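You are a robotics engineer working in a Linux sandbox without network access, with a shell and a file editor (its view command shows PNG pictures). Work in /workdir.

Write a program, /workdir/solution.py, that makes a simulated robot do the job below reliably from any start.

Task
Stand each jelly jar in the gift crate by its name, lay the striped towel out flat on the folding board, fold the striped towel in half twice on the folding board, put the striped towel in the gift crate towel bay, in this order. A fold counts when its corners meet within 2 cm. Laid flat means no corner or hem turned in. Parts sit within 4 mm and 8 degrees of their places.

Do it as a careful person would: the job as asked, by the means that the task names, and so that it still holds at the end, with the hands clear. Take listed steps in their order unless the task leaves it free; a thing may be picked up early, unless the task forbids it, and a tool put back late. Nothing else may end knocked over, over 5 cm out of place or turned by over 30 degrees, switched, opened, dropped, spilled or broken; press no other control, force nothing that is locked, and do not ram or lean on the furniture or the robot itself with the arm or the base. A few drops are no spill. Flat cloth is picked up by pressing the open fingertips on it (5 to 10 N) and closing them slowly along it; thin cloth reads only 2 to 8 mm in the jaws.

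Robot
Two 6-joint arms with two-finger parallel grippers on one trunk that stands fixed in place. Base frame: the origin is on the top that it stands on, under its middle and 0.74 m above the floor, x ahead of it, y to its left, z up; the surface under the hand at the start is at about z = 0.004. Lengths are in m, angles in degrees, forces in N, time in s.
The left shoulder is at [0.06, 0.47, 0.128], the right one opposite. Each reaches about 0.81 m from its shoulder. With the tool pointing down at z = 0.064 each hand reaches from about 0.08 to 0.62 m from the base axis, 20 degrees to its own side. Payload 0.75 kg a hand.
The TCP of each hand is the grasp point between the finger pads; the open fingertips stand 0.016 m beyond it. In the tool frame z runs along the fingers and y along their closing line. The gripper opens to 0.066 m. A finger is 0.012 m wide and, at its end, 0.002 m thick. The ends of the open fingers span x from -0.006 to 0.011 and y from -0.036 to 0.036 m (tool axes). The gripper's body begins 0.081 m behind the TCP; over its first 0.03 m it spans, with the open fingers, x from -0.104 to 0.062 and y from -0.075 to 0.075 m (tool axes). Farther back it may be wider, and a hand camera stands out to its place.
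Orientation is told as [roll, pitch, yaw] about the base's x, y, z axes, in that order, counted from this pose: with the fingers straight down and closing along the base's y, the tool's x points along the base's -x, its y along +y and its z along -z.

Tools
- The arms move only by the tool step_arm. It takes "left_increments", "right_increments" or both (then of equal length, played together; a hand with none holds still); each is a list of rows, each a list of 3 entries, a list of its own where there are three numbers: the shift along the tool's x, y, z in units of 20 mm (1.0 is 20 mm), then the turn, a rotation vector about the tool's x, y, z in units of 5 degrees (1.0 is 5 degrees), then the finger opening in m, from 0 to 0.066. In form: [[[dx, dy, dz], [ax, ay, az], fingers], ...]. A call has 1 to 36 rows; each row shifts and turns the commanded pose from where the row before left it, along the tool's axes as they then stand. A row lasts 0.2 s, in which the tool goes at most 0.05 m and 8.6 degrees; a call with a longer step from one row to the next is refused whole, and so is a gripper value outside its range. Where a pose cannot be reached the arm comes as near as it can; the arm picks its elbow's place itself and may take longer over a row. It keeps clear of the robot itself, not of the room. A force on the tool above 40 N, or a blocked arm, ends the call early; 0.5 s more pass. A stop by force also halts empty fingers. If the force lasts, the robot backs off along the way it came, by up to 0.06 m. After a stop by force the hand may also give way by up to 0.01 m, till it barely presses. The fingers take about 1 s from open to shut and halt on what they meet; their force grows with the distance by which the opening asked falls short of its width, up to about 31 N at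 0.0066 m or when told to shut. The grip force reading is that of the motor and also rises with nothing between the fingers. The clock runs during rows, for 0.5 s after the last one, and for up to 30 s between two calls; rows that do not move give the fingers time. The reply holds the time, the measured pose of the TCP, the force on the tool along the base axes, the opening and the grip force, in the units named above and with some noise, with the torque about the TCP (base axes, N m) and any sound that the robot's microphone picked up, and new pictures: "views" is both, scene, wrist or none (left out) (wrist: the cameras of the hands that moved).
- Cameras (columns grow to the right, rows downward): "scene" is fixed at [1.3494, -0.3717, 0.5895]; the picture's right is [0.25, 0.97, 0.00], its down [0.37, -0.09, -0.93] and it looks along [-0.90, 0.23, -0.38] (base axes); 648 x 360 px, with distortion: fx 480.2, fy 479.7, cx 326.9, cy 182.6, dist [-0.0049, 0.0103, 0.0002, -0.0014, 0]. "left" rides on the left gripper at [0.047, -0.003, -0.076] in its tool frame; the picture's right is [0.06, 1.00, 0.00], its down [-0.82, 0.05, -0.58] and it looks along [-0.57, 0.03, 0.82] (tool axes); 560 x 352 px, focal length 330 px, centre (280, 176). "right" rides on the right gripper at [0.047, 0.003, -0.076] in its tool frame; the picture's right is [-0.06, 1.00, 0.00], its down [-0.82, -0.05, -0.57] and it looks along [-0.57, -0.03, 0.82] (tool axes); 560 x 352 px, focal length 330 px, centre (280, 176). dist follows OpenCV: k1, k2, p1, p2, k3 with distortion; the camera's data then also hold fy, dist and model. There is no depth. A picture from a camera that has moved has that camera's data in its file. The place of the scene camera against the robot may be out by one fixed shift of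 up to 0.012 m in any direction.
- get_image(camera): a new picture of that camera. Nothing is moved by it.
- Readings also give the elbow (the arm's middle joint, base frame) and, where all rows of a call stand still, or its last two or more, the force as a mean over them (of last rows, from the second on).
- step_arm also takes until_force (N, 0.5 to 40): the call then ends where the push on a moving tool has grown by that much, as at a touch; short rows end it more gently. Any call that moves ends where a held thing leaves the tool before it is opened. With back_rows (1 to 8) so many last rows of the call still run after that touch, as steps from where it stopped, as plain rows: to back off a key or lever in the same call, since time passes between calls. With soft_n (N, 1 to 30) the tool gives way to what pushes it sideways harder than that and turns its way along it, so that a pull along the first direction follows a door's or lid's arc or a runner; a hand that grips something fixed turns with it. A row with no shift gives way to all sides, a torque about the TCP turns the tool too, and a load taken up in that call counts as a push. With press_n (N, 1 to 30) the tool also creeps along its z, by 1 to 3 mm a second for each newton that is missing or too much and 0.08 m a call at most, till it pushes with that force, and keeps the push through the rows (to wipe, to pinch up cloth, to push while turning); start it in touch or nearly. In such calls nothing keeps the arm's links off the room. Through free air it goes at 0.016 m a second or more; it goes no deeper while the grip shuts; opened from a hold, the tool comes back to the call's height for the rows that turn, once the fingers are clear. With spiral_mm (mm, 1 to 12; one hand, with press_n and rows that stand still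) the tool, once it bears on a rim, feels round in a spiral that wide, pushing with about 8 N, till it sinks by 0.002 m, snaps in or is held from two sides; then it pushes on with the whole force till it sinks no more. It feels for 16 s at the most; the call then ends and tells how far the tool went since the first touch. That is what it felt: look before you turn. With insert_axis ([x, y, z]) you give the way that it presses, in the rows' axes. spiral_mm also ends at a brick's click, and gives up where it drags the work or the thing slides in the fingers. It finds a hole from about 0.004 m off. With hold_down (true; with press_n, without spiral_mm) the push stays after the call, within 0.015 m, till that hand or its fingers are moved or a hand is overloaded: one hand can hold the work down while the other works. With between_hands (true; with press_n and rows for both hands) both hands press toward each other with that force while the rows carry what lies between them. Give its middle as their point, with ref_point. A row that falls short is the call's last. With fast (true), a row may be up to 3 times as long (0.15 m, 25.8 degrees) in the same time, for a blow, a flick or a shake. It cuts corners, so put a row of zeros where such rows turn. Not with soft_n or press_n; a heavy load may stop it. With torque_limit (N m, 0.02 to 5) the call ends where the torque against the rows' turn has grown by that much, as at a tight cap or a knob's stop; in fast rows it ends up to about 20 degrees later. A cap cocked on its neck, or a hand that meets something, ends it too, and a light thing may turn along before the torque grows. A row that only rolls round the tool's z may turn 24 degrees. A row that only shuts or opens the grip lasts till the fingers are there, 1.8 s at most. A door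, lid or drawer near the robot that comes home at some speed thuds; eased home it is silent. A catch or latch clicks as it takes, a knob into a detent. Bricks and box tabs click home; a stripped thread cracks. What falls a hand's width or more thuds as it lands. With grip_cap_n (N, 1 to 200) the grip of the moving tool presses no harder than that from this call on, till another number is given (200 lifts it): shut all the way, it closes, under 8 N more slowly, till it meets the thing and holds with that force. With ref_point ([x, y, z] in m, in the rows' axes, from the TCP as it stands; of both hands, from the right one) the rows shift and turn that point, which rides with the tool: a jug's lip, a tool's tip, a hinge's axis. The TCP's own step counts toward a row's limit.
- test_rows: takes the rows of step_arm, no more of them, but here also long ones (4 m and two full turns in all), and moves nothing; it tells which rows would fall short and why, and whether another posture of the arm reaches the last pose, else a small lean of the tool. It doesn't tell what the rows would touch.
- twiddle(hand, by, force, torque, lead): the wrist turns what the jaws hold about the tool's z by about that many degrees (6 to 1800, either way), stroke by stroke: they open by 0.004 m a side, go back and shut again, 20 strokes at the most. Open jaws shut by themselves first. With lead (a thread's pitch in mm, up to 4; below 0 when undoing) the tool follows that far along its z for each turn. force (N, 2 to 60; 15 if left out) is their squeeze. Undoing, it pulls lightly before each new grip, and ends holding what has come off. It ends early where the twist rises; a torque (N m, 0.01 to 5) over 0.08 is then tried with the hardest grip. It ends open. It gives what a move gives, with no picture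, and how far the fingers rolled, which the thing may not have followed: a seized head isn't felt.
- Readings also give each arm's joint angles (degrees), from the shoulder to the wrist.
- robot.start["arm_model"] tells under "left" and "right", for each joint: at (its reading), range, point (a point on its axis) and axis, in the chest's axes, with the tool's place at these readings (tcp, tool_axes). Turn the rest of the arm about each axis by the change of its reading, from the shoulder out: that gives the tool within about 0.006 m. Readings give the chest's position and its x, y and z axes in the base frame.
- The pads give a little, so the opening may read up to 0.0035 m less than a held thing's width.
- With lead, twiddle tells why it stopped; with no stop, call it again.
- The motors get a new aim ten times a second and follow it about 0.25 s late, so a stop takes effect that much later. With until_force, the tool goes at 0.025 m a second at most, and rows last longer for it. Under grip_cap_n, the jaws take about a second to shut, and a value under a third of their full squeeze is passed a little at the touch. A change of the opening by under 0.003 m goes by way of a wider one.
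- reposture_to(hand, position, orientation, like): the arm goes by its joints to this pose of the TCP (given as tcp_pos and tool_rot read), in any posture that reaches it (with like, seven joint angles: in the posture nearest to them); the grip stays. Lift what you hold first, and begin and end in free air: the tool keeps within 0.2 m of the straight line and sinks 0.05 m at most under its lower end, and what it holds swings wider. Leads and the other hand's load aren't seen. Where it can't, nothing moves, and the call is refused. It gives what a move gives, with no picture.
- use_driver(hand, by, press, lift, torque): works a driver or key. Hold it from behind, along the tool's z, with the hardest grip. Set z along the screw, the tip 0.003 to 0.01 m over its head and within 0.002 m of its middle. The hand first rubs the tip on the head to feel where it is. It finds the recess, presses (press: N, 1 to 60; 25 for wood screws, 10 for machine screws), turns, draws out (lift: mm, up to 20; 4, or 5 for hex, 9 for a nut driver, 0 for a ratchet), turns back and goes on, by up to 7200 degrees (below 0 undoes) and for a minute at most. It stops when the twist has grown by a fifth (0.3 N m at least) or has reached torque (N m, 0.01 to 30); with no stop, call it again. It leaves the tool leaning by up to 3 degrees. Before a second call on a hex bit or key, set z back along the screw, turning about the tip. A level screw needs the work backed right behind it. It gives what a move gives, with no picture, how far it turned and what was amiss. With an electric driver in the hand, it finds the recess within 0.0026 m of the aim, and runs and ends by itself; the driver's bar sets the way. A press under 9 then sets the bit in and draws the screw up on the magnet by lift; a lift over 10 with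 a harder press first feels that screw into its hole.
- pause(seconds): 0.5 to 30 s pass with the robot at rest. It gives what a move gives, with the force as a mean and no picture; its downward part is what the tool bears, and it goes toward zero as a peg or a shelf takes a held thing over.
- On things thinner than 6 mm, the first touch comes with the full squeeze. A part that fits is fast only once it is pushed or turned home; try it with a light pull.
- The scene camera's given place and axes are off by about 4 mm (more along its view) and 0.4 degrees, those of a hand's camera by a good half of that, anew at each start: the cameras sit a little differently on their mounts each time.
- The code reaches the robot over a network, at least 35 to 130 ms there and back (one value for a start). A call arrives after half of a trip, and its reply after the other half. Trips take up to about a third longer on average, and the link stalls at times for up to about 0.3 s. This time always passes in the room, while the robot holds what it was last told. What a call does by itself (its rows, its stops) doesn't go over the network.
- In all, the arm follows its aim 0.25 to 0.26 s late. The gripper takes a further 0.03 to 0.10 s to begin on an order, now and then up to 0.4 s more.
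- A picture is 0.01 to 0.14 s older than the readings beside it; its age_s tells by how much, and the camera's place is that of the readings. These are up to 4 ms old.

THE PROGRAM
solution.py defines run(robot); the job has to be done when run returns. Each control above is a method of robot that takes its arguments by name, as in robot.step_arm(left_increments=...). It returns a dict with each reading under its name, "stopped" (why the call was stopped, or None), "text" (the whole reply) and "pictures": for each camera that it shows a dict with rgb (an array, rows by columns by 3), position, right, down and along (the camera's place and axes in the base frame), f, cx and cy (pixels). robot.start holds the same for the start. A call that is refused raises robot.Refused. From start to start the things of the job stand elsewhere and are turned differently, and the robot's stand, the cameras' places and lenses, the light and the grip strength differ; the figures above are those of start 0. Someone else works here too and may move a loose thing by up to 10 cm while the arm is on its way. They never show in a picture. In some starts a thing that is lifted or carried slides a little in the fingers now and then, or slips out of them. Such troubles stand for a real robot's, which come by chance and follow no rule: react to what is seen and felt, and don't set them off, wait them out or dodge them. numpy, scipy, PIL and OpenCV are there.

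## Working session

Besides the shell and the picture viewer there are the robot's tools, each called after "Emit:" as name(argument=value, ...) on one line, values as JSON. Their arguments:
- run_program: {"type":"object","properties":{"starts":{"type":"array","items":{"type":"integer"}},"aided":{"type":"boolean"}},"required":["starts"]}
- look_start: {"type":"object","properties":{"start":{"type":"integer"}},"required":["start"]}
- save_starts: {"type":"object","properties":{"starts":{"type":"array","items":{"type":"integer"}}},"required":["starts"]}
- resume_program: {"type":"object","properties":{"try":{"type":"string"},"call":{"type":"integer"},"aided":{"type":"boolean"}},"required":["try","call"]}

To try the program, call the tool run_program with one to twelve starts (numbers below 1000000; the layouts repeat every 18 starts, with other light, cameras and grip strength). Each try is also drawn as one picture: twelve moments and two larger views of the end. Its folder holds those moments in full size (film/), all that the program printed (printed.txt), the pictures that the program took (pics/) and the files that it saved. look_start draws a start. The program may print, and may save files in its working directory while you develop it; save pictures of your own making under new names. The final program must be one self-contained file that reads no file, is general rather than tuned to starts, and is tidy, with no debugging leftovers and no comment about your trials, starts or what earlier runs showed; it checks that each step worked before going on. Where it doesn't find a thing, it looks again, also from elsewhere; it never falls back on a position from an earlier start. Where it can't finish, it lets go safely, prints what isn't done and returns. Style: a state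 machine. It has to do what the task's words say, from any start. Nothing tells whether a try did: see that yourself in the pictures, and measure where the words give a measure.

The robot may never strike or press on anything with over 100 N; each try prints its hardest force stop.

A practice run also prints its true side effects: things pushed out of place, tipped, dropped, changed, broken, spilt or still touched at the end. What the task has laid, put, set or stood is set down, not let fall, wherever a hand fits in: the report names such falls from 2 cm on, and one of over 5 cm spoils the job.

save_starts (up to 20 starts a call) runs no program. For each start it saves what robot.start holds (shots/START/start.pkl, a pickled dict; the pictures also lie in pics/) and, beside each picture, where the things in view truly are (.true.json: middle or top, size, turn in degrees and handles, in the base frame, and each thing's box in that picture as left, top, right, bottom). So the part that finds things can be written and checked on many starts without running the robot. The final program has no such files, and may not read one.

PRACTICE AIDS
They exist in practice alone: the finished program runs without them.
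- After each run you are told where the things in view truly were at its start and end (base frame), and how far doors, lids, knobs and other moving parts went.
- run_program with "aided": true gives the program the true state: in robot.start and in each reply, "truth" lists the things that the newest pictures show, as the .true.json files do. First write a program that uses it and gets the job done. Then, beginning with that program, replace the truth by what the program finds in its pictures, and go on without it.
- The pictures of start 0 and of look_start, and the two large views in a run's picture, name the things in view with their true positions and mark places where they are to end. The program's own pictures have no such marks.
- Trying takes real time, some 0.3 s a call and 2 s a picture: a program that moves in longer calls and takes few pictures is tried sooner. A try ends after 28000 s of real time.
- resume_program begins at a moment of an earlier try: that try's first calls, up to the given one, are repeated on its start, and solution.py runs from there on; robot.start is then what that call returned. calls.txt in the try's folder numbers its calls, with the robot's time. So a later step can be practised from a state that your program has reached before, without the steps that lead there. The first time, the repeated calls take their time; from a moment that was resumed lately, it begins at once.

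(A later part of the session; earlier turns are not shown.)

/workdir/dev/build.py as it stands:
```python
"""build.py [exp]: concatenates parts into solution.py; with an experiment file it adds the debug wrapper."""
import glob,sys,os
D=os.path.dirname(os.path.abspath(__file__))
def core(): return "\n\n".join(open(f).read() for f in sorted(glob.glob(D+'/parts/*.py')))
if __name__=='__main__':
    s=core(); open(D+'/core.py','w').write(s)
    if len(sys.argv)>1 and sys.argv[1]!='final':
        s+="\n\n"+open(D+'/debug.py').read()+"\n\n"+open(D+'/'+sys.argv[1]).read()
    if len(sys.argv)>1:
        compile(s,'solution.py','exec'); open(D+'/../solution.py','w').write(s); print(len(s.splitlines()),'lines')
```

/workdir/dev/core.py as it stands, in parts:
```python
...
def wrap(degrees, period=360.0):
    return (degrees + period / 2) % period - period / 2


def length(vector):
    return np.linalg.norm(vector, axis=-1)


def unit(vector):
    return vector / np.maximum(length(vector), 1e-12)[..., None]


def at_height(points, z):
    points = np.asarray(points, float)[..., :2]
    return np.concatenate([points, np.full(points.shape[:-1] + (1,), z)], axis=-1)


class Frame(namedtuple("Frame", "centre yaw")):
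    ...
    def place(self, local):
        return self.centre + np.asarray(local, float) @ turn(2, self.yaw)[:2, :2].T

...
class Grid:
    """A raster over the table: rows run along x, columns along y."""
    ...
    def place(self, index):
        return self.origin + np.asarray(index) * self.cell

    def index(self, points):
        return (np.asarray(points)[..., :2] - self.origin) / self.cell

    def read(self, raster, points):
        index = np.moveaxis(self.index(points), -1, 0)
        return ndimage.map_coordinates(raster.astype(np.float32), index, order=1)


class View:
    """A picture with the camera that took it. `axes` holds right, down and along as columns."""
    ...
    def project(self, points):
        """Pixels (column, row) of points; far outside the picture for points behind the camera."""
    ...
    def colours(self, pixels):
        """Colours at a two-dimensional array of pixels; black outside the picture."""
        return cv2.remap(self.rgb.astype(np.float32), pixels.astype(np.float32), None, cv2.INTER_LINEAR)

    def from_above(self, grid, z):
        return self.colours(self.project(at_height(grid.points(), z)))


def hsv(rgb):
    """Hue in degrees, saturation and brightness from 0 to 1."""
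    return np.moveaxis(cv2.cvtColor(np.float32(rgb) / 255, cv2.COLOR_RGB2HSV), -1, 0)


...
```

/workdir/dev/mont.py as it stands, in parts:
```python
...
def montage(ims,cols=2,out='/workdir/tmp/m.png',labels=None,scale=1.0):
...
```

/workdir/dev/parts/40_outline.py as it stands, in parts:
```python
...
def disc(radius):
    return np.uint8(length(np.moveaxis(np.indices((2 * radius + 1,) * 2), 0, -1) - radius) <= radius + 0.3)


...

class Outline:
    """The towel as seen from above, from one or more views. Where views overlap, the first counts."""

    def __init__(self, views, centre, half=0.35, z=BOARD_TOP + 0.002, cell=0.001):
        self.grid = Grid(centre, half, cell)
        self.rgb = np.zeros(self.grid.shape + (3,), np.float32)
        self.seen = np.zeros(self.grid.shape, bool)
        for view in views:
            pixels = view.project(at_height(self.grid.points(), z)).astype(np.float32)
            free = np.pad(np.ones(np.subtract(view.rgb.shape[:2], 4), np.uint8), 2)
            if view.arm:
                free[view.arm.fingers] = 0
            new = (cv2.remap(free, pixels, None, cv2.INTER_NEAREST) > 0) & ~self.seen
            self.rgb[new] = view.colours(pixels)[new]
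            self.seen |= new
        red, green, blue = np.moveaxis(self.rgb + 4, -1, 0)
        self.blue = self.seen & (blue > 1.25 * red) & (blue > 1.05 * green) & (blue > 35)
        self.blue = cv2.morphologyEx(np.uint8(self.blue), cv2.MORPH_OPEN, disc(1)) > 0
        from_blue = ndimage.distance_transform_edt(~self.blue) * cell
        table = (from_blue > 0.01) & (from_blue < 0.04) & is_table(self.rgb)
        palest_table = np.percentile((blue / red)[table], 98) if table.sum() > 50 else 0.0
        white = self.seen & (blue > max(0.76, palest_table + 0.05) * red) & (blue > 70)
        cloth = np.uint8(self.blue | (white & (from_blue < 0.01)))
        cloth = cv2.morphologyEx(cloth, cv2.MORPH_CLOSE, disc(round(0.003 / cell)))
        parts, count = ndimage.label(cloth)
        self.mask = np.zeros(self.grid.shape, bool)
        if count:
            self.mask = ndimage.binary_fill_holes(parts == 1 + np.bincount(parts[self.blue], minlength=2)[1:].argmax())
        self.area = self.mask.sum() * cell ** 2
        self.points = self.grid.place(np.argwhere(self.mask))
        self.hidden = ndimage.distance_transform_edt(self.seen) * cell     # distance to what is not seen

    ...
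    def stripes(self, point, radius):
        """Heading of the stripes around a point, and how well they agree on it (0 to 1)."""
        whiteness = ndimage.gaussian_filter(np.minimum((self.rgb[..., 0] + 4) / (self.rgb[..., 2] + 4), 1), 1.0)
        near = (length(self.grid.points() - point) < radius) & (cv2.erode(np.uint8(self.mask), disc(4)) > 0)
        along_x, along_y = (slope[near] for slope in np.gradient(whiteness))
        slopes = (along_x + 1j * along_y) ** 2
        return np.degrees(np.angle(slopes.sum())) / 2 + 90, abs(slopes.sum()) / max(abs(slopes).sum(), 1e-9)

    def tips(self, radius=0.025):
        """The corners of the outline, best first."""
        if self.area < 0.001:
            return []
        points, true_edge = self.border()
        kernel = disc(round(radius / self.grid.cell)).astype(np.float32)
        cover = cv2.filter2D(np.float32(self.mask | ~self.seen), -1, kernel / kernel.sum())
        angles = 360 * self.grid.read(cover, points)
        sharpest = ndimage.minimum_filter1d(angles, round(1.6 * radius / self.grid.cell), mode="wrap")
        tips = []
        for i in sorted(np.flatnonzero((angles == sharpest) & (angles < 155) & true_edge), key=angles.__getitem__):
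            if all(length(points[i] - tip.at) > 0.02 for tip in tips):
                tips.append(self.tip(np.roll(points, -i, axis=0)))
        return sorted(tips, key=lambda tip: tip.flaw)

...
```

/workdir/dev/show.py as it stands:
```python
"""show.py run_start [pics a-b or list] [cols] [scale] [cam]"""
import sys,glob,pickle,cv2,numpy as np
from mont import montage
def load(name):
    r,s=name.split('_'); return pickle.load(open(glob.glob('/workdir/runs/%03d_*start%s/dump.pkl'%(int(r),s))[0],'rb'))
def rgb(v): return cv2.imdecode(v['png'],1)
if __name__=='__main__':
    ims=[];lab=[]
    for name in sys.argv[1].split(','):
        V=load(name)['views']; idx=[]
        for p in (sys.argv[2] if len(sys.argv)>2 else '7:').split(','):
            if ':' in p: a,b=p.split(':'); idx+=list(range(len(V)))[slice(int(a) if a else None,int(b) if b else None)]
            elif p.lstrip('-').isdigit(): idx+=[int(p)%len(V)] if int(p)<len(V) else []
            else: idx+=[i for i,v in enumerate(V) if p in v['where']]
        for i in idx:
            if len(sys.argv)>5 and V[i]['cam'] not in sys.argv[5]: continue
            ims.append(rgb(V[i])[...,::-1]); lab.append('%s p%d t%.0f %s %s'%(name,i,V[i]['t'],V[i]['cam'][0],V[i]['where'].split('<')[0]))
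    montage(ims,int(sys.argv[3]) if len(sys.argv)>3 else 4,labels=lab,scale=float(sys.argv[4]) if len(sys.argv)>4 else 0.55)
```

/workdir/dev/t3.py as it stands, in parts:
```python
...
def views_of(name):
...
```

```bash
cd /workdir/dev; python show.py 11_1,11_4,11_2,11_3 'lay<' 4 0.62; ls ../runs; cat mont.py t3.py ov.py
```

```text
002_start1
003_start0
004_start0
005_start1
005_start2
005_start24
005_start3
007_start1
007_start14
007_start17
007_start2
007_start4
007_start8
008_start1
008_start14
008_start17
008_start2
008_start4
008_start8
009_start0
009_start1
009_start10
009_start12
009_start2
009_start3
009_start4
009_start5
009_start6
009_start7
009_start8
009_start9
010_start2
011_start0
011_start1
011_start2
011_start3
011_start4
011_start5
011_start6
011_start7
import cv2,glob,sys,numpy as np,os
def montage(ims,cols=2,out='/workdir/tmp/m.png',labels=None,scale=1.0):
    h=max(i.shape[0] for i in ims); w=max(i.shape[1] for i in ims)
    L=[]
    for k,i in enumerate(ims):
        c=np.zeros((h,w,3),np.uint8); c[:i.shape[0],:i.shape[1]]=i if i.ndim==3 else i[...,None]
        if scale!=1: c=cv2.resize(c,None,fx=scale,fy=scale,interpolation=cv2.INTER_AREA if scale<1 else cv2.INTER_CUBIC)
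        if labels: cv2.putText(c,labels[k],(3,13),0,0.45,(0,0,0),3); cv2.putText(c,labels[k],(3,13),0,0.45,(255,255,255),1)
        L.append(c)
    while len(L)%cols: L.append(L[0]*0)
    cv2.imwrite(out,np.vstack([np.hstack(L[i:i+cols]) for i in range(0,len(L),cols)]))
if __name__=='__main__':
    run=glob.glob('/workdir/runs/%s*'%sys.argv[1])[0]
    pat=sys.argv[2] if len(sys.argv)>2 else ''
    a=int(sys.argv[3]) if len(sys.argv)>3 else 1; b=int(sys.argv[4]) if len(sys.argv)>4 else 99999
    cols=int(sys.argv[5]) if len(sys.argv)>5 else 3; sc=float(sys.argv[6]) if len(sys.argv)>6 else 0.7
    fs=[f for f in sorted(glob.glob(run+'/pics/*.png')) if pat in os.path.basename(f) and a<=int(os.path.basename(f).split('_')[0])<=b]
    montage([cv2.imread(f) for f in fs],cols,labels=[os.path.basename(f)[:-4] for f in fs],scale=sc); print(len(fs))
import sys,glob,pickle,types
from core import *
from show import load,rgb
from mont import montage
def views_of(name):
    D=load(name); st=D['start']; arms={n:Arm(n,st) for n in('left','right')}; V=[]
    for v in D['views']:
        w=View.__new__(View); w.__dict__.update(v['view']); w.told=Pose(*w.told); w.rgb=rgb(v); w.arm=arms.get(v['cam']); w.rec=v; V.append(w)
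    for a in arms.values():
        m=[w for w in V if w.arm is a][:3]
        f=glob.glob('/workdir/runs/%03d_*start%s/state.pkl'%(int(name.split('_')[0]),name.split('_')[1]))
        if f: a.fingers=pickle.load(open(f[0],'rb'))['fingers'][a.name]
        elif len(m)==3: a.fingers=finger_mask(m)
    return V
def drawn(o,pts=()):
    im=np.uint8(o.rgb[...,::-1]).copy()
    cs,_=cv2.findContours(np.uint8(o.mask),cv2.RETR_EXTERNAL,cv2.CHAIN_APPROX_NONE); cv2.drawContours(im,cs,-1,(0,255,0),1)
    px=lambda p:tuple(int(round(x)) for x in o.grid.index(p)[::-1])
    for t in o.tips():
        cv2.line(im,px(t.at),px(t.at+0.025*t.inward),(0,0,255),2); cv2.line(im,px(t.at),px(t.at+0.03*t.long_edge),(0,255,255),2); cv2.putText(im,'%d'%t.flaw,px(t.at-0.02*t.inward),0,0.7,(255,0,255),2)
    for p in pts: cv2.circle(im,px(np.asarray(p)),5,(0,255,255),2)
    return im
if __name__=='__main__':
    ims=[]
    import time
    for n in '8_2 8_4 8_8 8_14 8_17'.split():
        for w in views_of(n):
            if 'peek' in w.rec['where'] and len(ims)<24:
                t=w.rec['truth'].get('striped towel'); C=np.array(t['own_corners']); t0=time.time()
                o=Outline([w],w.on_level([[280,176]],0.006)[0],0.2); ims.append(drawn(o,C)); dt=time.time()-t0
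    print(dt); montage(ims,6,scale=0.65)
"""ov.py run starts [where] [cols] [scale] [half]: outlines of the views whose caller matches"""
from t3 import *
import core
run=sys.argv[1]; where=sys.argv[3] if len(sys.argv)>3 else 'overview'; cols=int(sys.argv[4]) if len(sys.argv)>4 else 8; sc=float(sys.argv[5]) if len(sys.argv)>5 else 0.4
half=float(sys.argv[6]) if len(sys.argv)>6 else 0.25
ims=[];lab=[]
for s in sys.argv[2].split(','):
    k=0
    for i,w in enumerate(views_of('%s_%s'%(run,s))):
        if any(x in w.rec['where'] for x in where.split(',')) and w.arm:
            t=w.rec['truth'].get('striped towel'); C=np.array(t['own_corners']) if t else []
            c=w.on_level([[280,176 if half>0.15 else 110]],0.006)[0]
            o=Outline([w],c,(half*0.85,half)); ims.append(drawn(o,C)); lab.append('%s p%d t%d'%(s,i,w.rec['t'])); k+=1
    while len(sys.argv[2].split(','))>1 and k%cols: ims.append(ims[-1]*0); lab.append(''); k+=1
montage(ims,cols,labels=lab,scale=sc)
```

View /workdir/start0/pics/000_scene.png

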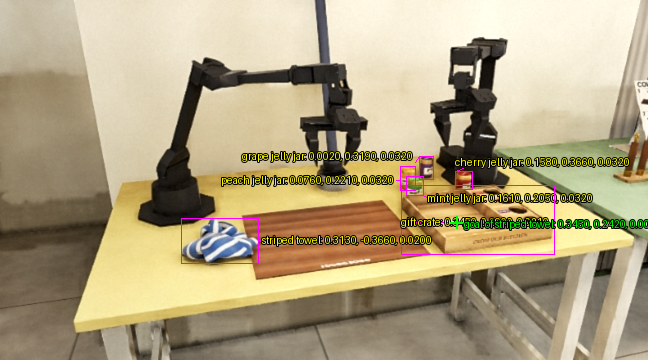

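View /workdir/tmp/m.png

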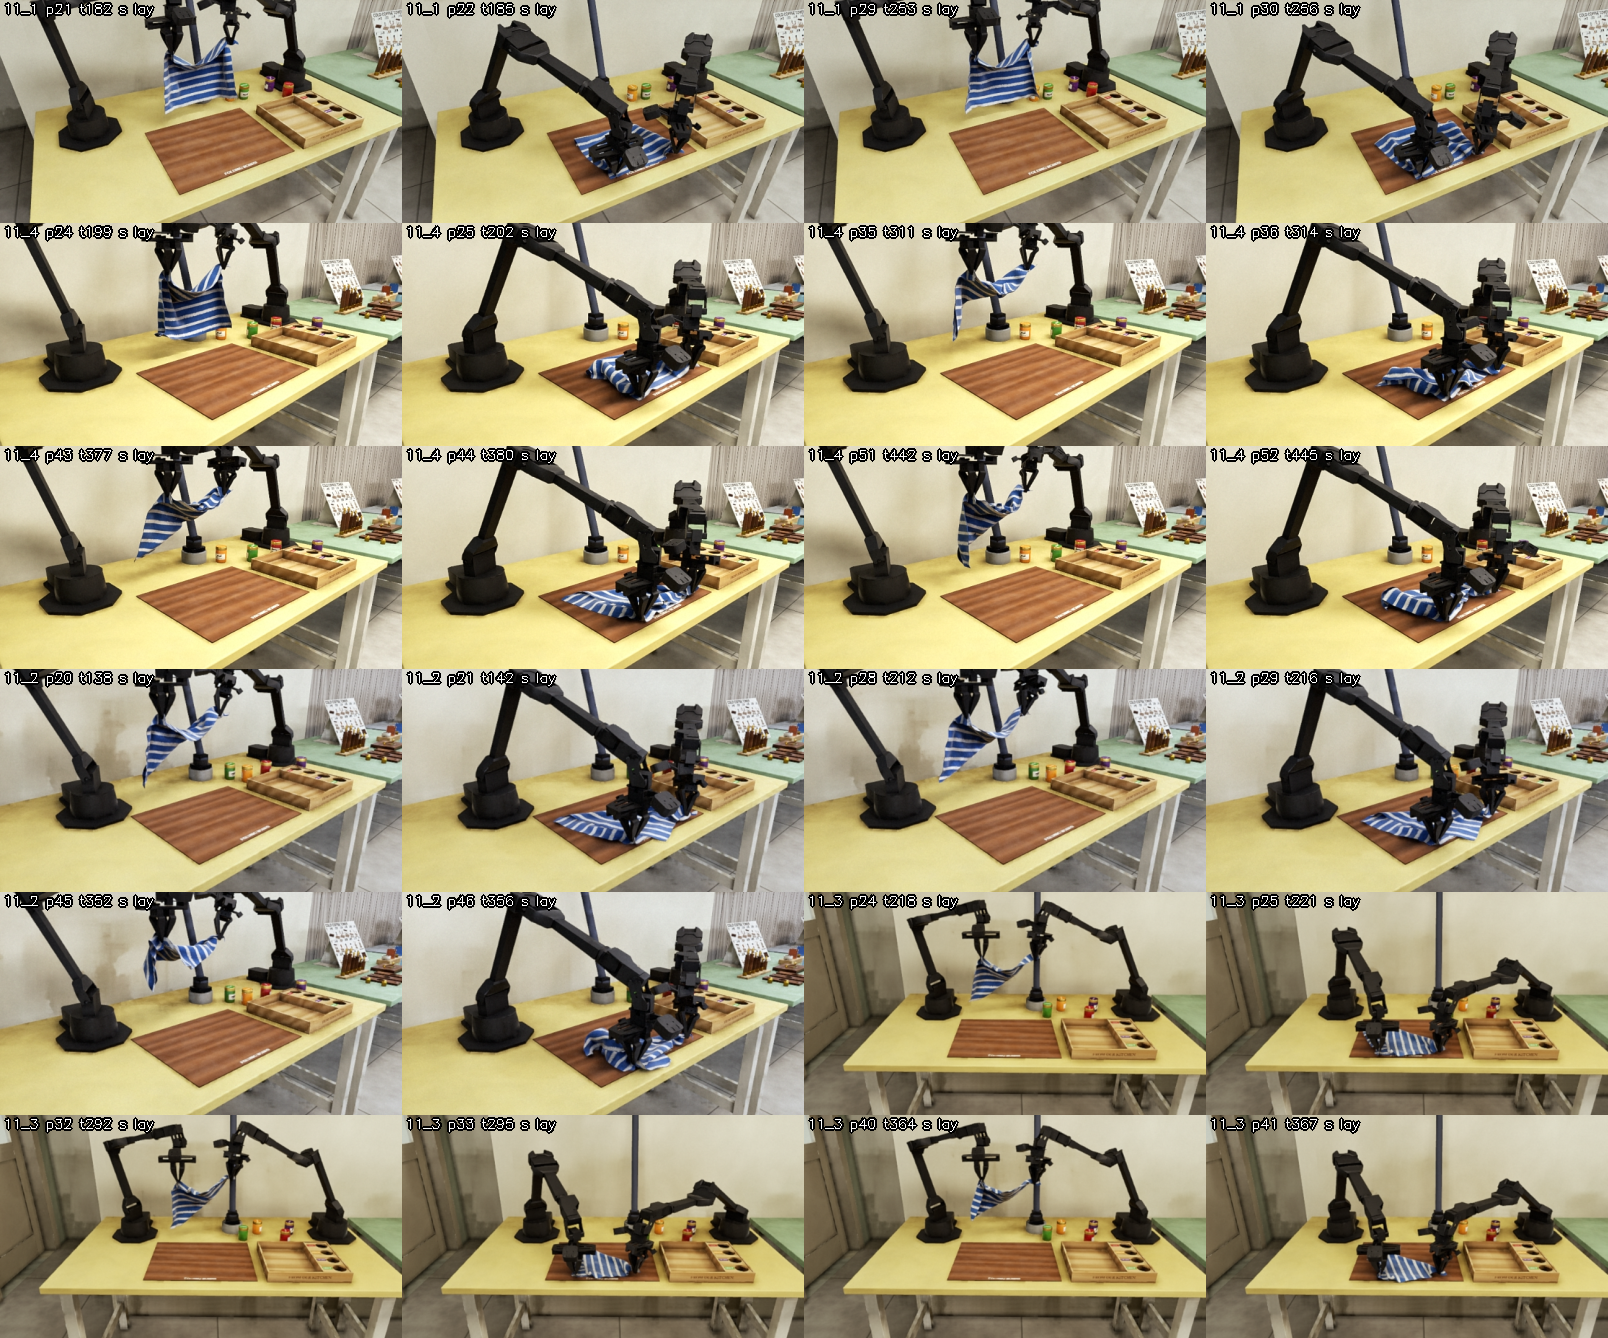

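```bash
cd /workdir/dev; grep -h "PIC" ../runs/011_start1/dbg.txt | sed -n '20,36p' | cut -c1-220; ls ../runs/005_start1 ../runs/005_start1/pics | head -60; python - <<'E'
import pickle,json
d=pickle.load(open('/workdir/runs/005_start1/log.pkl','rb'))
print(type(d),len(d)); 
x=d[0] if isinstance(d,list) else d
print({k:type(v) for k,v in x.items()} if isinstance(x,dict) else type(x))
t=json.load(open('/workdir/shots/1/pics/'+[f for f in __import__('os').listdir('/workdir/shots/1/pics') if 'scene' in f and 'true' in f][0]))
print(json.dumps(t)[:3000])
E
```

```text
#80 t163 PIC19 right overview<open_diagonal<handle [[0.391, -0.175, 0.005], [0.175, -0.296, 0.005], [0.38, -0.024, 0.005], [0.21, 0.103, 0.009]] 0.55 0.038
#82 t168 PIC20 right close_look<take<open_diagonal [[0.391, -0.175, 0.005], [0.175, -0.296, 0.005], [0.38, -0.024, 0.005], [0.21, 0.103, 0.009]] 0.55 0.038
#92 t182 PIC21 scene lay<open_diagonal<handle [[0.182, -0.192, 0.262], [0.193, -0.232, 0.085], [0.258, 0.016, 0.121], [0.194, 0.048, 0.29]] 0.24 0.314
#94 t185 PIC22 scene lay<open_diagonal<handle [[0.458, -0.205, 0.005], [0.272, -0.234, 0.005], [0.392, -0.017, 0.005], [0.48, 0.043, 0.024]] 0.56 0.051
#99 t193 PIC23 scene run<run<<module> [[0.455, -0.246, 0.007], [0.272, -0.234, 0.005], [0.391, -0.017, 0.005], [0.488, 0.056, 0.008]] 0.64 0.037
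#101 t197 PIC24 right overview<run<run [[0.455, -0.246, 0.007], [0.272, -0.234, 0.005], [0.391, -0.017, 0.005], [0.488, 0.056, 0.008]] 0.64 0.037
#103 t200 PIC25 left close_look<take<open_diagonal [[0.455, -0.246, 0.007], [0.272, -0.234, 0.005], [0.391, -0.017, 0.005], [0.488, 0.056, 0.008]] 0.64 0.037
#105 t204 PIC26 right close_look<take<open_diagonal [[0.455, -0.246, 0.007], [0.272, -0.234, 0.005], [0.391, -0.017, 0.005], [0.488, 0.056, 0.008]] 0.64 0.037
#117 t236 PIC27 right overview<open_diagonal<handle [[0.345, -0.205, 0.02], [0.184, -0.319, 0.005], [0.39, -0.036, 0.005], [0.207, 0.087, 0.028]] 0.54 0.038
#119 t240 PIC28 right close_look<take<open_diagonal [[0.345, -0.205, 0.02], [0.184, -0.319, 0.005], [0.39, -0.036, 0.005], [0.207, 0.087, 0.028]] 0.54 0.038
#129 t253 PIC29 scene lay<open_diagonal<handle [[0.184, -0.196, 0.263], [0.183, -0.24, 0.083], [0.205, 0.045, 0.086], [0.186, 0.037, 0.301]] 0.24 0.307
#131 t256 PIC30 scene lay<open_diagonal<handle [[0.464, -0.202, 0.008], [0.284, -0.236, 0.005], [0.31, 0.068, 0.005], [0.47, 0.035, 0.035]] 0.6 0.051
#136 t264 PIC31 scene run<run<<module> [[0.466, -0.243, 0.009], [0.286, -0.236, 0.005], [0.311, 0.069, 0.005], [0.478, 0.036, 0.013]] 0.68 0.049
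#138 t268 PIC32 right overview<run<run [[0.466, -0.243, 0.009], [0.286, -0.236, 0.005], [0.311, 0.069, 0.005], [0.478, 0.036, 0.013]] 0.68 0.049
#140 t270 PIC33 left close_look<take<handle [[0.466, -0.243, 0.009], [0.286, -0.236, 0.005], [0.311, 0.069, 0.005], [0.478, 0.036, 0.013]] 0.68 0.049
#142 t274 PIC34 right close_look<take<handle [[0.466, -0.243, 0.009], [0.286, -0.236, 0.005], [0.311, 0.069, 0.005], [0.478, 0.036, 0.013]] 0.68 0.049
#154 t301 PIC35 scene run<run<<module> [[0.414, -0.213, 0.007], [0.26, -0.233, 0.007], [0.32, 0.071, 0.005], [0.482, 0.009, 0.006]] 0.61 0.046
../runs/005_start1:
calls.txt
film
film.png
log.pkl
pics
printed.txt
solution.py

../runs/005_start1/pics:
000_left.json
000_left.png
000_right.json
000_right.png
000_scene.json
000_scene.png
002_left.json
002_left.png
003_left.json
003_left.png
005_left.json
005_left.png
006_left.json
006_left.png
007_left.json
007_left.png
009_left.json
009_left.png
010_left.json
010_left.png
011_left.json
011_left.png
013_left.json
013_left.png
014_left.json
014_left.png
016_left.json
016_left.png
017_left.json
017_left.png
018_left.json
018_left.png
020_left.json
020_left.png
021_left.json
021_left.png
022_left.json
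022_left.png
024_left.json
024_left.png
025_left.json
025_left.png
026_left.json
026_left.png
028_left.json
028_left.png
029_left.json
029_left.png
030_left.json
030_left.png
<class 'list'> 49
{'stopped': <class 'NoneType'>, 'text': <class 'str'>, 'time': <class 'float'>, 'left_tcp_pos': <class 'list'>, 'left_tool_rot': <class 'list'>, 'left_ft_force': <class 'list'>, 'left_torque': <class 'list'>, 'left_grip_width': <class 'float'>, 'left_gripper_force': <class 'float'>, 'left_joint angles': <class 'list'>, 'left_elbow': <class 'list'>, 'right_tcp_pos': <class 'list'>, 'right_tool_rot': <class 'list'>, 'right_ft_force': <class 'list'>, 'right_torque': <class 'list'>, 'right_grip_width': <class 'float'>, 'right_gripper_force': <class 'float'>, 'right_joint angles': <class 'list'>, 'right_elbow': <class 'list'>, 'chest position': <class 'list'>, 'chest axes': <class 'list'>, 'truth': <class 'list'>, 'pictures': <class 'dict'>, 'arm_model': <class 'dict'>}
{"time_s": 0.0, "things": [{"name": "cherry jelly jar", "centre": [0.156, 0.361, 0.032], "size": [0.044, 0.044, 0.064], "yaw": -122.0, "tilt": 0, "foot_top_z": [0.0, 0.064], "box": [455, 132, 474, 157]}, {"name": "peach jelly jar", "centre": [0.065, 0.113, 0.032], "size": [0.044, 0.044, 0.064], "yaw": 1.0, "tilt": 0, "foot_top_z": [0.0, 0.064], "box": [362, 136, 380, 164]}, {"name": "grape jelly jar", "centre": [0.068, 0.33, 0.032], "size": [0.044, 0.044, 0.064], "yaw": -34.0, "tilt": 0, "foot_top_z": [0.0, 0.064], "box": [426, 123, 444, 148]}, {"name": "mint jelly jar", "centre": [0.078, 0.176, 0.032], "size": [0.044, 0.044, 0.064], "yaw": 83.0, "tilt": 0, "foot_top_z": [0.0, 0.064], "box": [384, 134, 402, 161]}, {"name": "striped towel", "centre": [0.429, -0.373, 0.018], "corners": [[0.314, -0.39, 0.015], [0.458, -0.463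, 0.013], [0.536, -0.357, 0.003], [0.399, -0.311, 0.022]], "top_z": 0.053, "own_corners": [[0.314, -0.39, 0.015], [0.369, -0.368, 0.001], [0.492, -0.298, 0.001], [0.475, -0.414, 0.045]], "lies_open": 0.26, "box": [186, 263, 296, 366]}, {"name": "folding board", "top": [0.31, -0.095, 0.004], "size": [0.406, 0.316], "yaw": 90.0}, {"name": "gift crate towel bay", "top": [0.345, 0.242, 0.006], "size": [0.188, 0.248], "yaw": 90.0}, {"name": "gift crate", "centre": [0.345, 0.29, 0.021], "size": [0.296, 0.26, 0.042], "yaw": 90.0, "tilt": 0, "foot_top_z": [0.0, 0.042], "box": [412, 146, 588, 241]}]}
```

```bash
cd /workdir/dev; python - <<'E'
import cv2,glob
from mont import montage
ims=[];lab=[]
for s in (1,2,3,24):
    fs=[f for f in sorted(glob.glob('/workdir/runs/005_start%d/pics/*left.png'%s))]
    print(len(fs))
    for f in fs[:9]:
        if s in(1,3): ims.append(cv2.imread(f)); lab.append(f.split('/')[-3]+f.split('/')[-1])
montage(ims,4,labels=lab,scale=0.7)
E
```

```text
23
23
23
23
```

View /workdir/tmp/m.png

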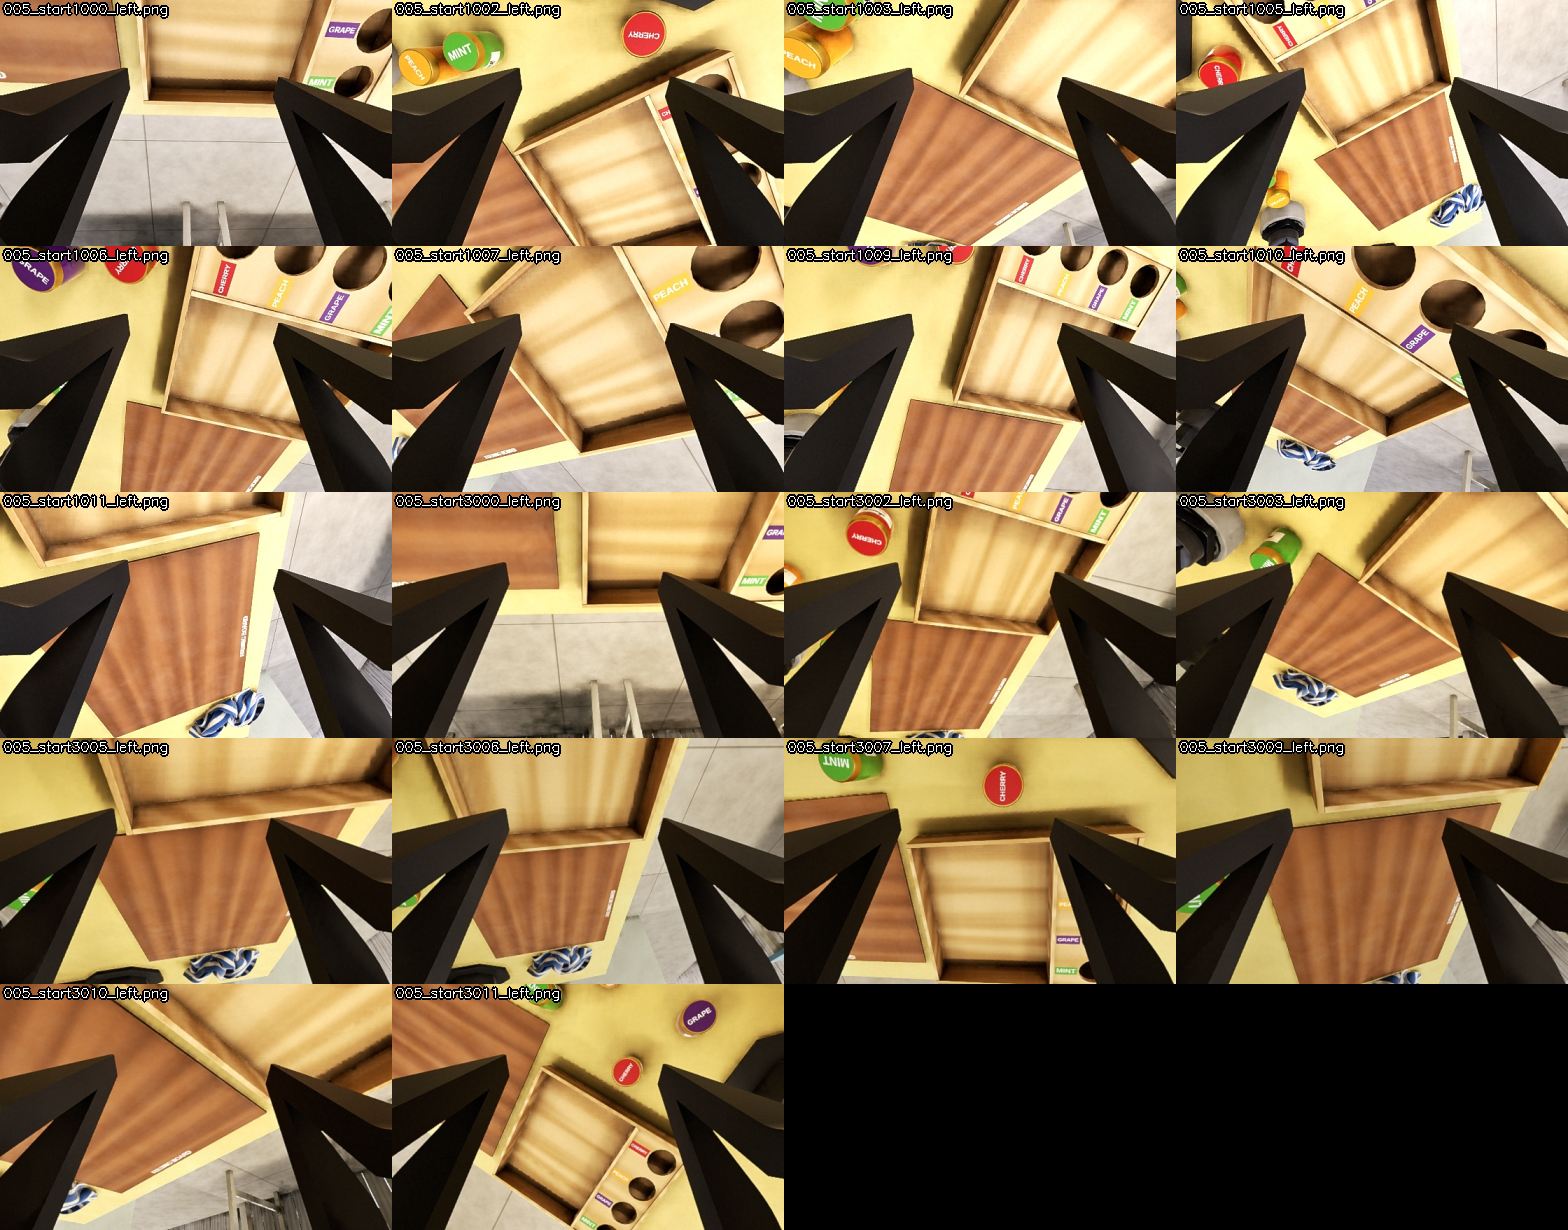

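```bash
cd /workdir/dev; cat > j0.py <<'E'
from core import *
import pickle
from mont import montage
def views005(s):
    d=pickle.load(open('/workdir/runs/005_start%d/log.pkl'%s,'rb')); V=[]
    for r in d:
        for n,p in (r.get('pictures') or {}).items():
            if n!='scene':
                v=View(p); v.truth={t['name']:t for t in r.get('truth',[])}; v.name=n; V.append(v)
    return V
if __name__=='__main__':
    ims=[];lab=[]
    for s in(1,2,3,24):
        k=0
        for v in views005(s):
            for n,t in v.truth.items():
                if 'jar' in n:
                    p=v.project(at_height(np.array(t['centre']),0.064))
                    if 50<p[0]<510 and 30<p[1]<(300 if 200<p[0]<370 else 90) and k<12:
                        g=Grid(t['centre'],0.06,0.0006); ims.append(np.uint8(v.from_above(g,0.064))[...,::-1]); lab.append('%d %s %.2f'%(s,n[:5],length(v.at-at_height(np.array(t['centre']),0.064)))); k+=1
    montage(ims,8,labels=lab)
E
python build.py; python j0.py; python - <<'E'
import json,glob
for s in range(18):
    T={}
    for f in glob.glob('/workdir/shots/%d/pics/*.true.json'%s):
        for t in json.load(open(f))['things']: T[t['name']]=t
    print(s,T['folding board']['top'][:2],[(n[:2],*T[n+' jelly jar']['centre'][:2]) if n+' jelly jar' in T else None for n in('cherry','peach','grape','mint')])
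E
```

```text
0 [0.31, -0.095] [('ch', 0.158, 0.366), ('pe', 0.076, 0.221), ('gr', 0.002, 0.319), ('mi', 0.161, 0.205)]
1 [0.31, -0.095] [('ch', 0.156, 0.361), ('pe', 0.065, 0.113), ('gr', 0.068, 0.33), ('mi', 0.078, 0.176)]
2 [0.31, -0.195] [('ch', 0.16, 0.224), ('pe', 0.153, 0.114), ('gr', 0.217, 0.399), ('mi', 0.085, 0.084)]
3 [0.31, -0.145] [('ch', 0.149, 0.227), ('pe', 0.031, 0.119), ('gr', 0.039, 0.273), ('mi', 0.108, 0.044)]
4 [0.31, -0.145] [('ch', 0.167, 0.317), ('pe', 0.077, 0.075), ('gr', 0.284, 0.449), ('mi', 0.152, 0.177)]
5 [0.31, -0.195] [('ch', 0.167, 0.081), ('pe', 0.063, -0.129), ('gr', 0.127, 0.276), ('mi', 0.085, 0.074)]
6 [0.26, -0.195] [('ch', 0.002, 0.207), ('pe', 0.006, -0.094), ('gr', 0.071, 0.326), ('mi', -0.002, 0.106)]
7 [0.31, -0.145] [('ch', 0.06, 0.251), ('pe', 0.053, 0.175), ('gr', 0.224, 0.447), ('mi', 0.103, 0.047)]
8 [0.31, -0.145] [('ch', 0.014, 0.234), ('pe', 0.077, 0.089), ('gr', 0.157, 0.259), ('mi', -0.001, 0.126)]
9 [0.31, -0.145] [('ch', 0.047, 0.101), ('pe', 0.095, -0.012), ('gr', 0.023, 0.236), ('mi', 0.135, 0.153)]
10 [0.31, -0.145] [('ch', -0.005, 0.184), ('pe', 0.067, 0.079), ('gr', 0.142, 0.261), ('mi', 0.136, 0.155)]
11 [0.31, -0.145] [('ch', 0.015, 0.235), ('pe', 0.153, 0.11), ('gr', 0.081, 0.314), ('mi', 0.139, 0.228)]
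12 [0.31, -0.045] [('ch', -0.005, 0.258), ('pe', 0.08, 0.143), ('gr', 0.248, 0.533), ('mi', 0.142, 0.256)]
13 [0.31, -0.145] [('ch', 0.115, 0.282), ('pe', 0.088, 0.086), ('gr', 0.006, 0.294), ('mi', 0.001, 0.177)]
14 [0.31, -0.145] [('ch', 0.108, 0.275), ('pe', 0.047, 0.091), ('gr', 0.035, 0.329), ('mi', 0.166, 0.151)]
15 [0.31, -0.145] [('ch', 0.073, 0.222), ('pe', 0.086, -0.037), ('gr', 0.119, 0.332), ('mi', 0.154, 0.205)]
16 [0.31, -0.145] [('ch', 0.069, 0.186), ('pe', 0.082, -0.059), ('gr', 0.032, 0.338), ('mi', 0.151, 0.23)]
17 [0.31, -0.195] [('ch', 0.081, 0.219), ('pe', 0.098, 0.082), ('gr', 0.153, 0.246), ('mi', 0.161, 0.162)]
```

View /workdir/tmp/m.png

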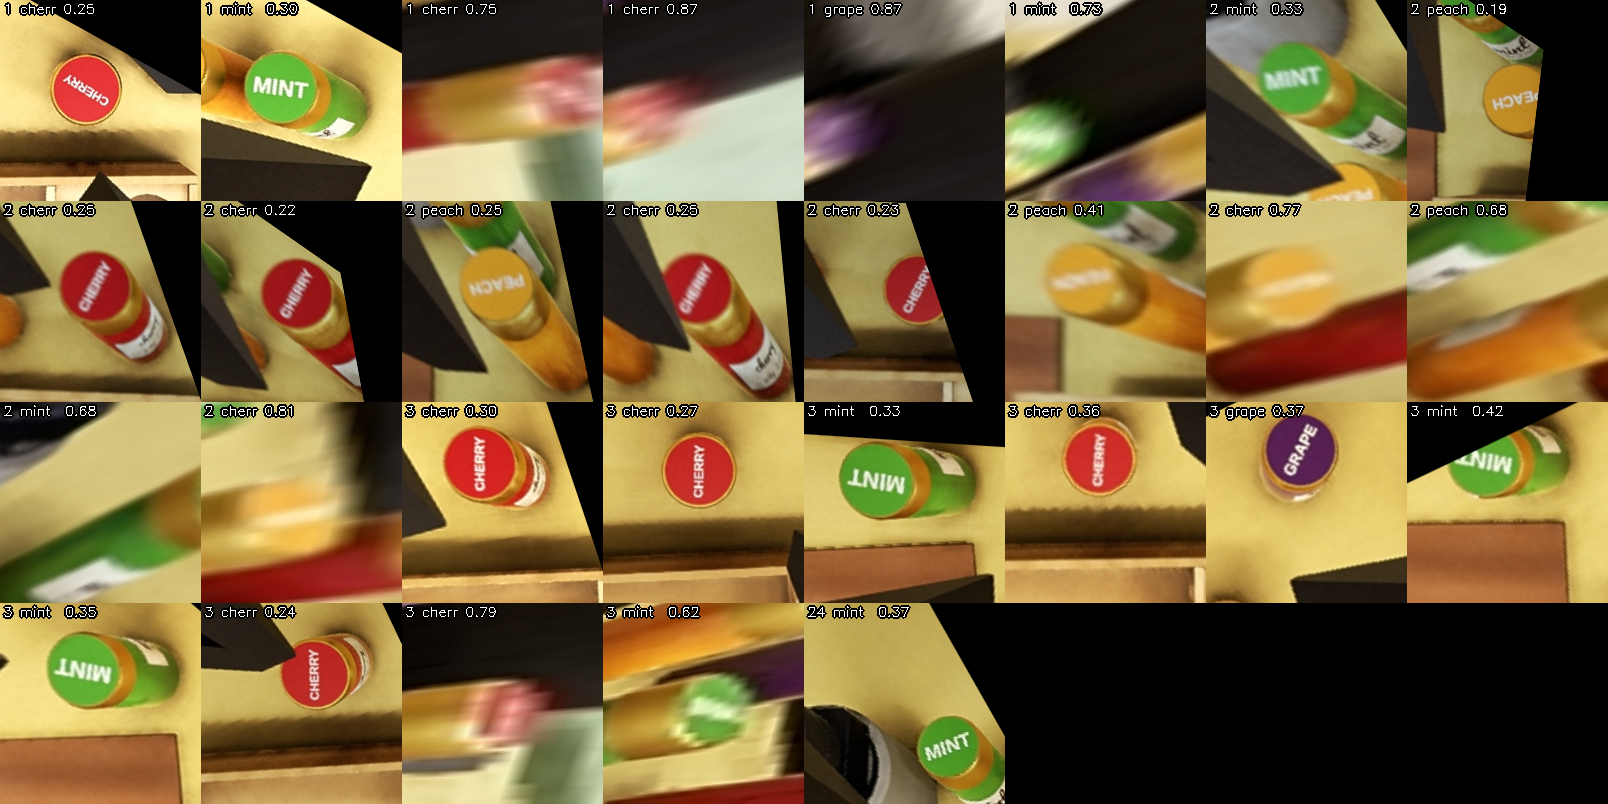

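```bash
cd /workdir/dev; python - <<'E'
import re
p='parts/40_outline.py'; s=open(p).read()
s=s.replace('''class Outline:
    """The towel as seen from above''','''def biggest_part(mask, counted):
    """The connected part of a mask that has the most counted cells, without holes."""
    parts, count = ndimage.label(mask)
    if not count:
        return np.zeros(mask.shape, bool)
    return ndimage.binary_fill_holes(parts == 1 + np.bincount(parts[counted], minlength=2)[1:].argmax())


def stripes_in(rgb, where):
    """Heading of the stripes in a raster, and how well they agree on it (0 to 1)."""
    whiteness = ndimage.gaussian_filter(np.minimum((rgb[..., 0] + 4) / (rgb[..., 2] + 4), 1), 1.0)
    along_rows, along_columns = (slope[where] for slope in np.gradient(whiteness))
    slopes = (along_rows + 1j * along_columns) ** 2
    return np.degrees(np.angle(slopes.sum())) / 2 + 90, abs(slopes.sum()) / max(abs(slopes).sum(), 1e-9)


class Hanging:
    """The towel as the scene camera sees it hang from the hands, on the upright plane (y, z) through them."""

    def __init__(self, view, hands):
        middle = np.mean(hands, axis=0)
        grid = Grid((middle[1], middle[2] - 0.21), 0.24, 0.002)
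        points = np.insert(grid.points(), 0, middle[0], axis=-1)
        self.rgb = view.colours(view.project(points))
        before_pole = abs(unit((points - view.at)[..., :2]) @ [view.at[1], -view.at[0]]) < 0.025
        hue, saturation, brightness = hsv(self.rgb)
        blue = (abs(hue - 222) < 28) & (brightness > 0.22) & (saturation > np.where(before_pole, 0.52, 0.25))
        blue = ndimage.binary_opening(blue, np.ones((2, 2)))
        self.mask = biggest_part(cv2.morphologyEx(np.uint8(blue), cv2.MORPH_CLOSE, disc(7)), blue)
        y, z = grid.place(np.argwhere(self.mask)).T
        self.length = middle[2] - z.min(initial=middle[2])
        self.sag = middle[2] - z[abs(y - middle[1]) < 0.015].max(initial=0.0)
        self.stripes = wrap(stripes_in(self.rgb, cv2.erode(np.uint8(self.mask), disc(5)) > 0)[0], 180)


class Outline:
    """The towel as seen from above''')
s=s.replace('''        parts, count = ndimage.label(cloth)
        self.mask = np.zeros(self.grid.shape, bool)
        if count:
            self.mask = ndimage.binary_fill_holes(parts == 1 + np.bincount(parts[self.blue], minlength=2)[1:].argmax())
''','''        self.mask = biggest_part(cloth, self.blue)
''')
a=s.index('        """Heading of the stripes around a point'); b=s.index('    def tips(')
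s=s[:a]+'''        near = length(self.grid.points() - point) < radius
        return stripes_in(self.rgb, near & (cv2.erode(np.uint8(self.mask), disc(4)) > 0))

'''+s[b:]
open(p,'w').write(s)
E
python build.py
cat > hv.py <<'E'
"""hv.py run starts where: hanging views"""
from t3 import *
ims=[];lab=[]
for s in sys.argv[2].split(','):
    for i,w in enumerate(views_of('%s_%s'%(sys.argv[1],s))):
        hands=[p[0] for p in w.rec['poses'].values() if p[2]<0.02]
        if not w.arm and hands and min(h[2] for h in hands)>0.15 and (len(sys.argv)<4 or sys.argv[3] in w.rec['where']):
            h=Hanging(w,hands); im=np.uint8(h.rgb[...,::-1]).copy()
            cs,_=cv2.findContours(np.uint8(h.mask),cv2.RETR_EXTERNAL,cv2.CHAIN_APPROX_NONE); cv2.drawContours(im,cs,-1,(0,0,255),1)
            t=w.rec['truth'].get('striped towel'); tl=np.mean(hands,axis=0)[2]-np.array(t['own_corners'])[:,2].min() if t else 0
            ims.append(np.ascontiguousarray(im.transpose(1,0,2)[::-1])); lab.append('%s p%d l%.0f/%.0f s%.0f a%.0f'%(s,i,h.length*1e3,tl*1e3,h.sag*1e3,h.stripes))
montage(ims[:35],7,labels=lab,scale=0.9)
E
python hv.py 9 0,1,2,3,4,5,6,7,8,9,10,12; cp ../tmp/m.png ../tmp/m2.png; python hv.py 11 0,1,2,3,4,5,6,7
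```

```text
Traceback (most recent call last):
  File "/workdir/dev/hv.py", line 12, in <module>
    montage(ims[:35],7,labels=lab,scale=0.9)
    ~~~~~~~^^^^^^^^^^^^^^^^^^^^^^^^^^^^^^^^^
  File "/workdir/dev/mont.py", line 3, in montage
    h=max(i.shape[0] for i in ims); w=max(i.shape[1] for i in ims)
ValueError: max() iterable argument is empty
```

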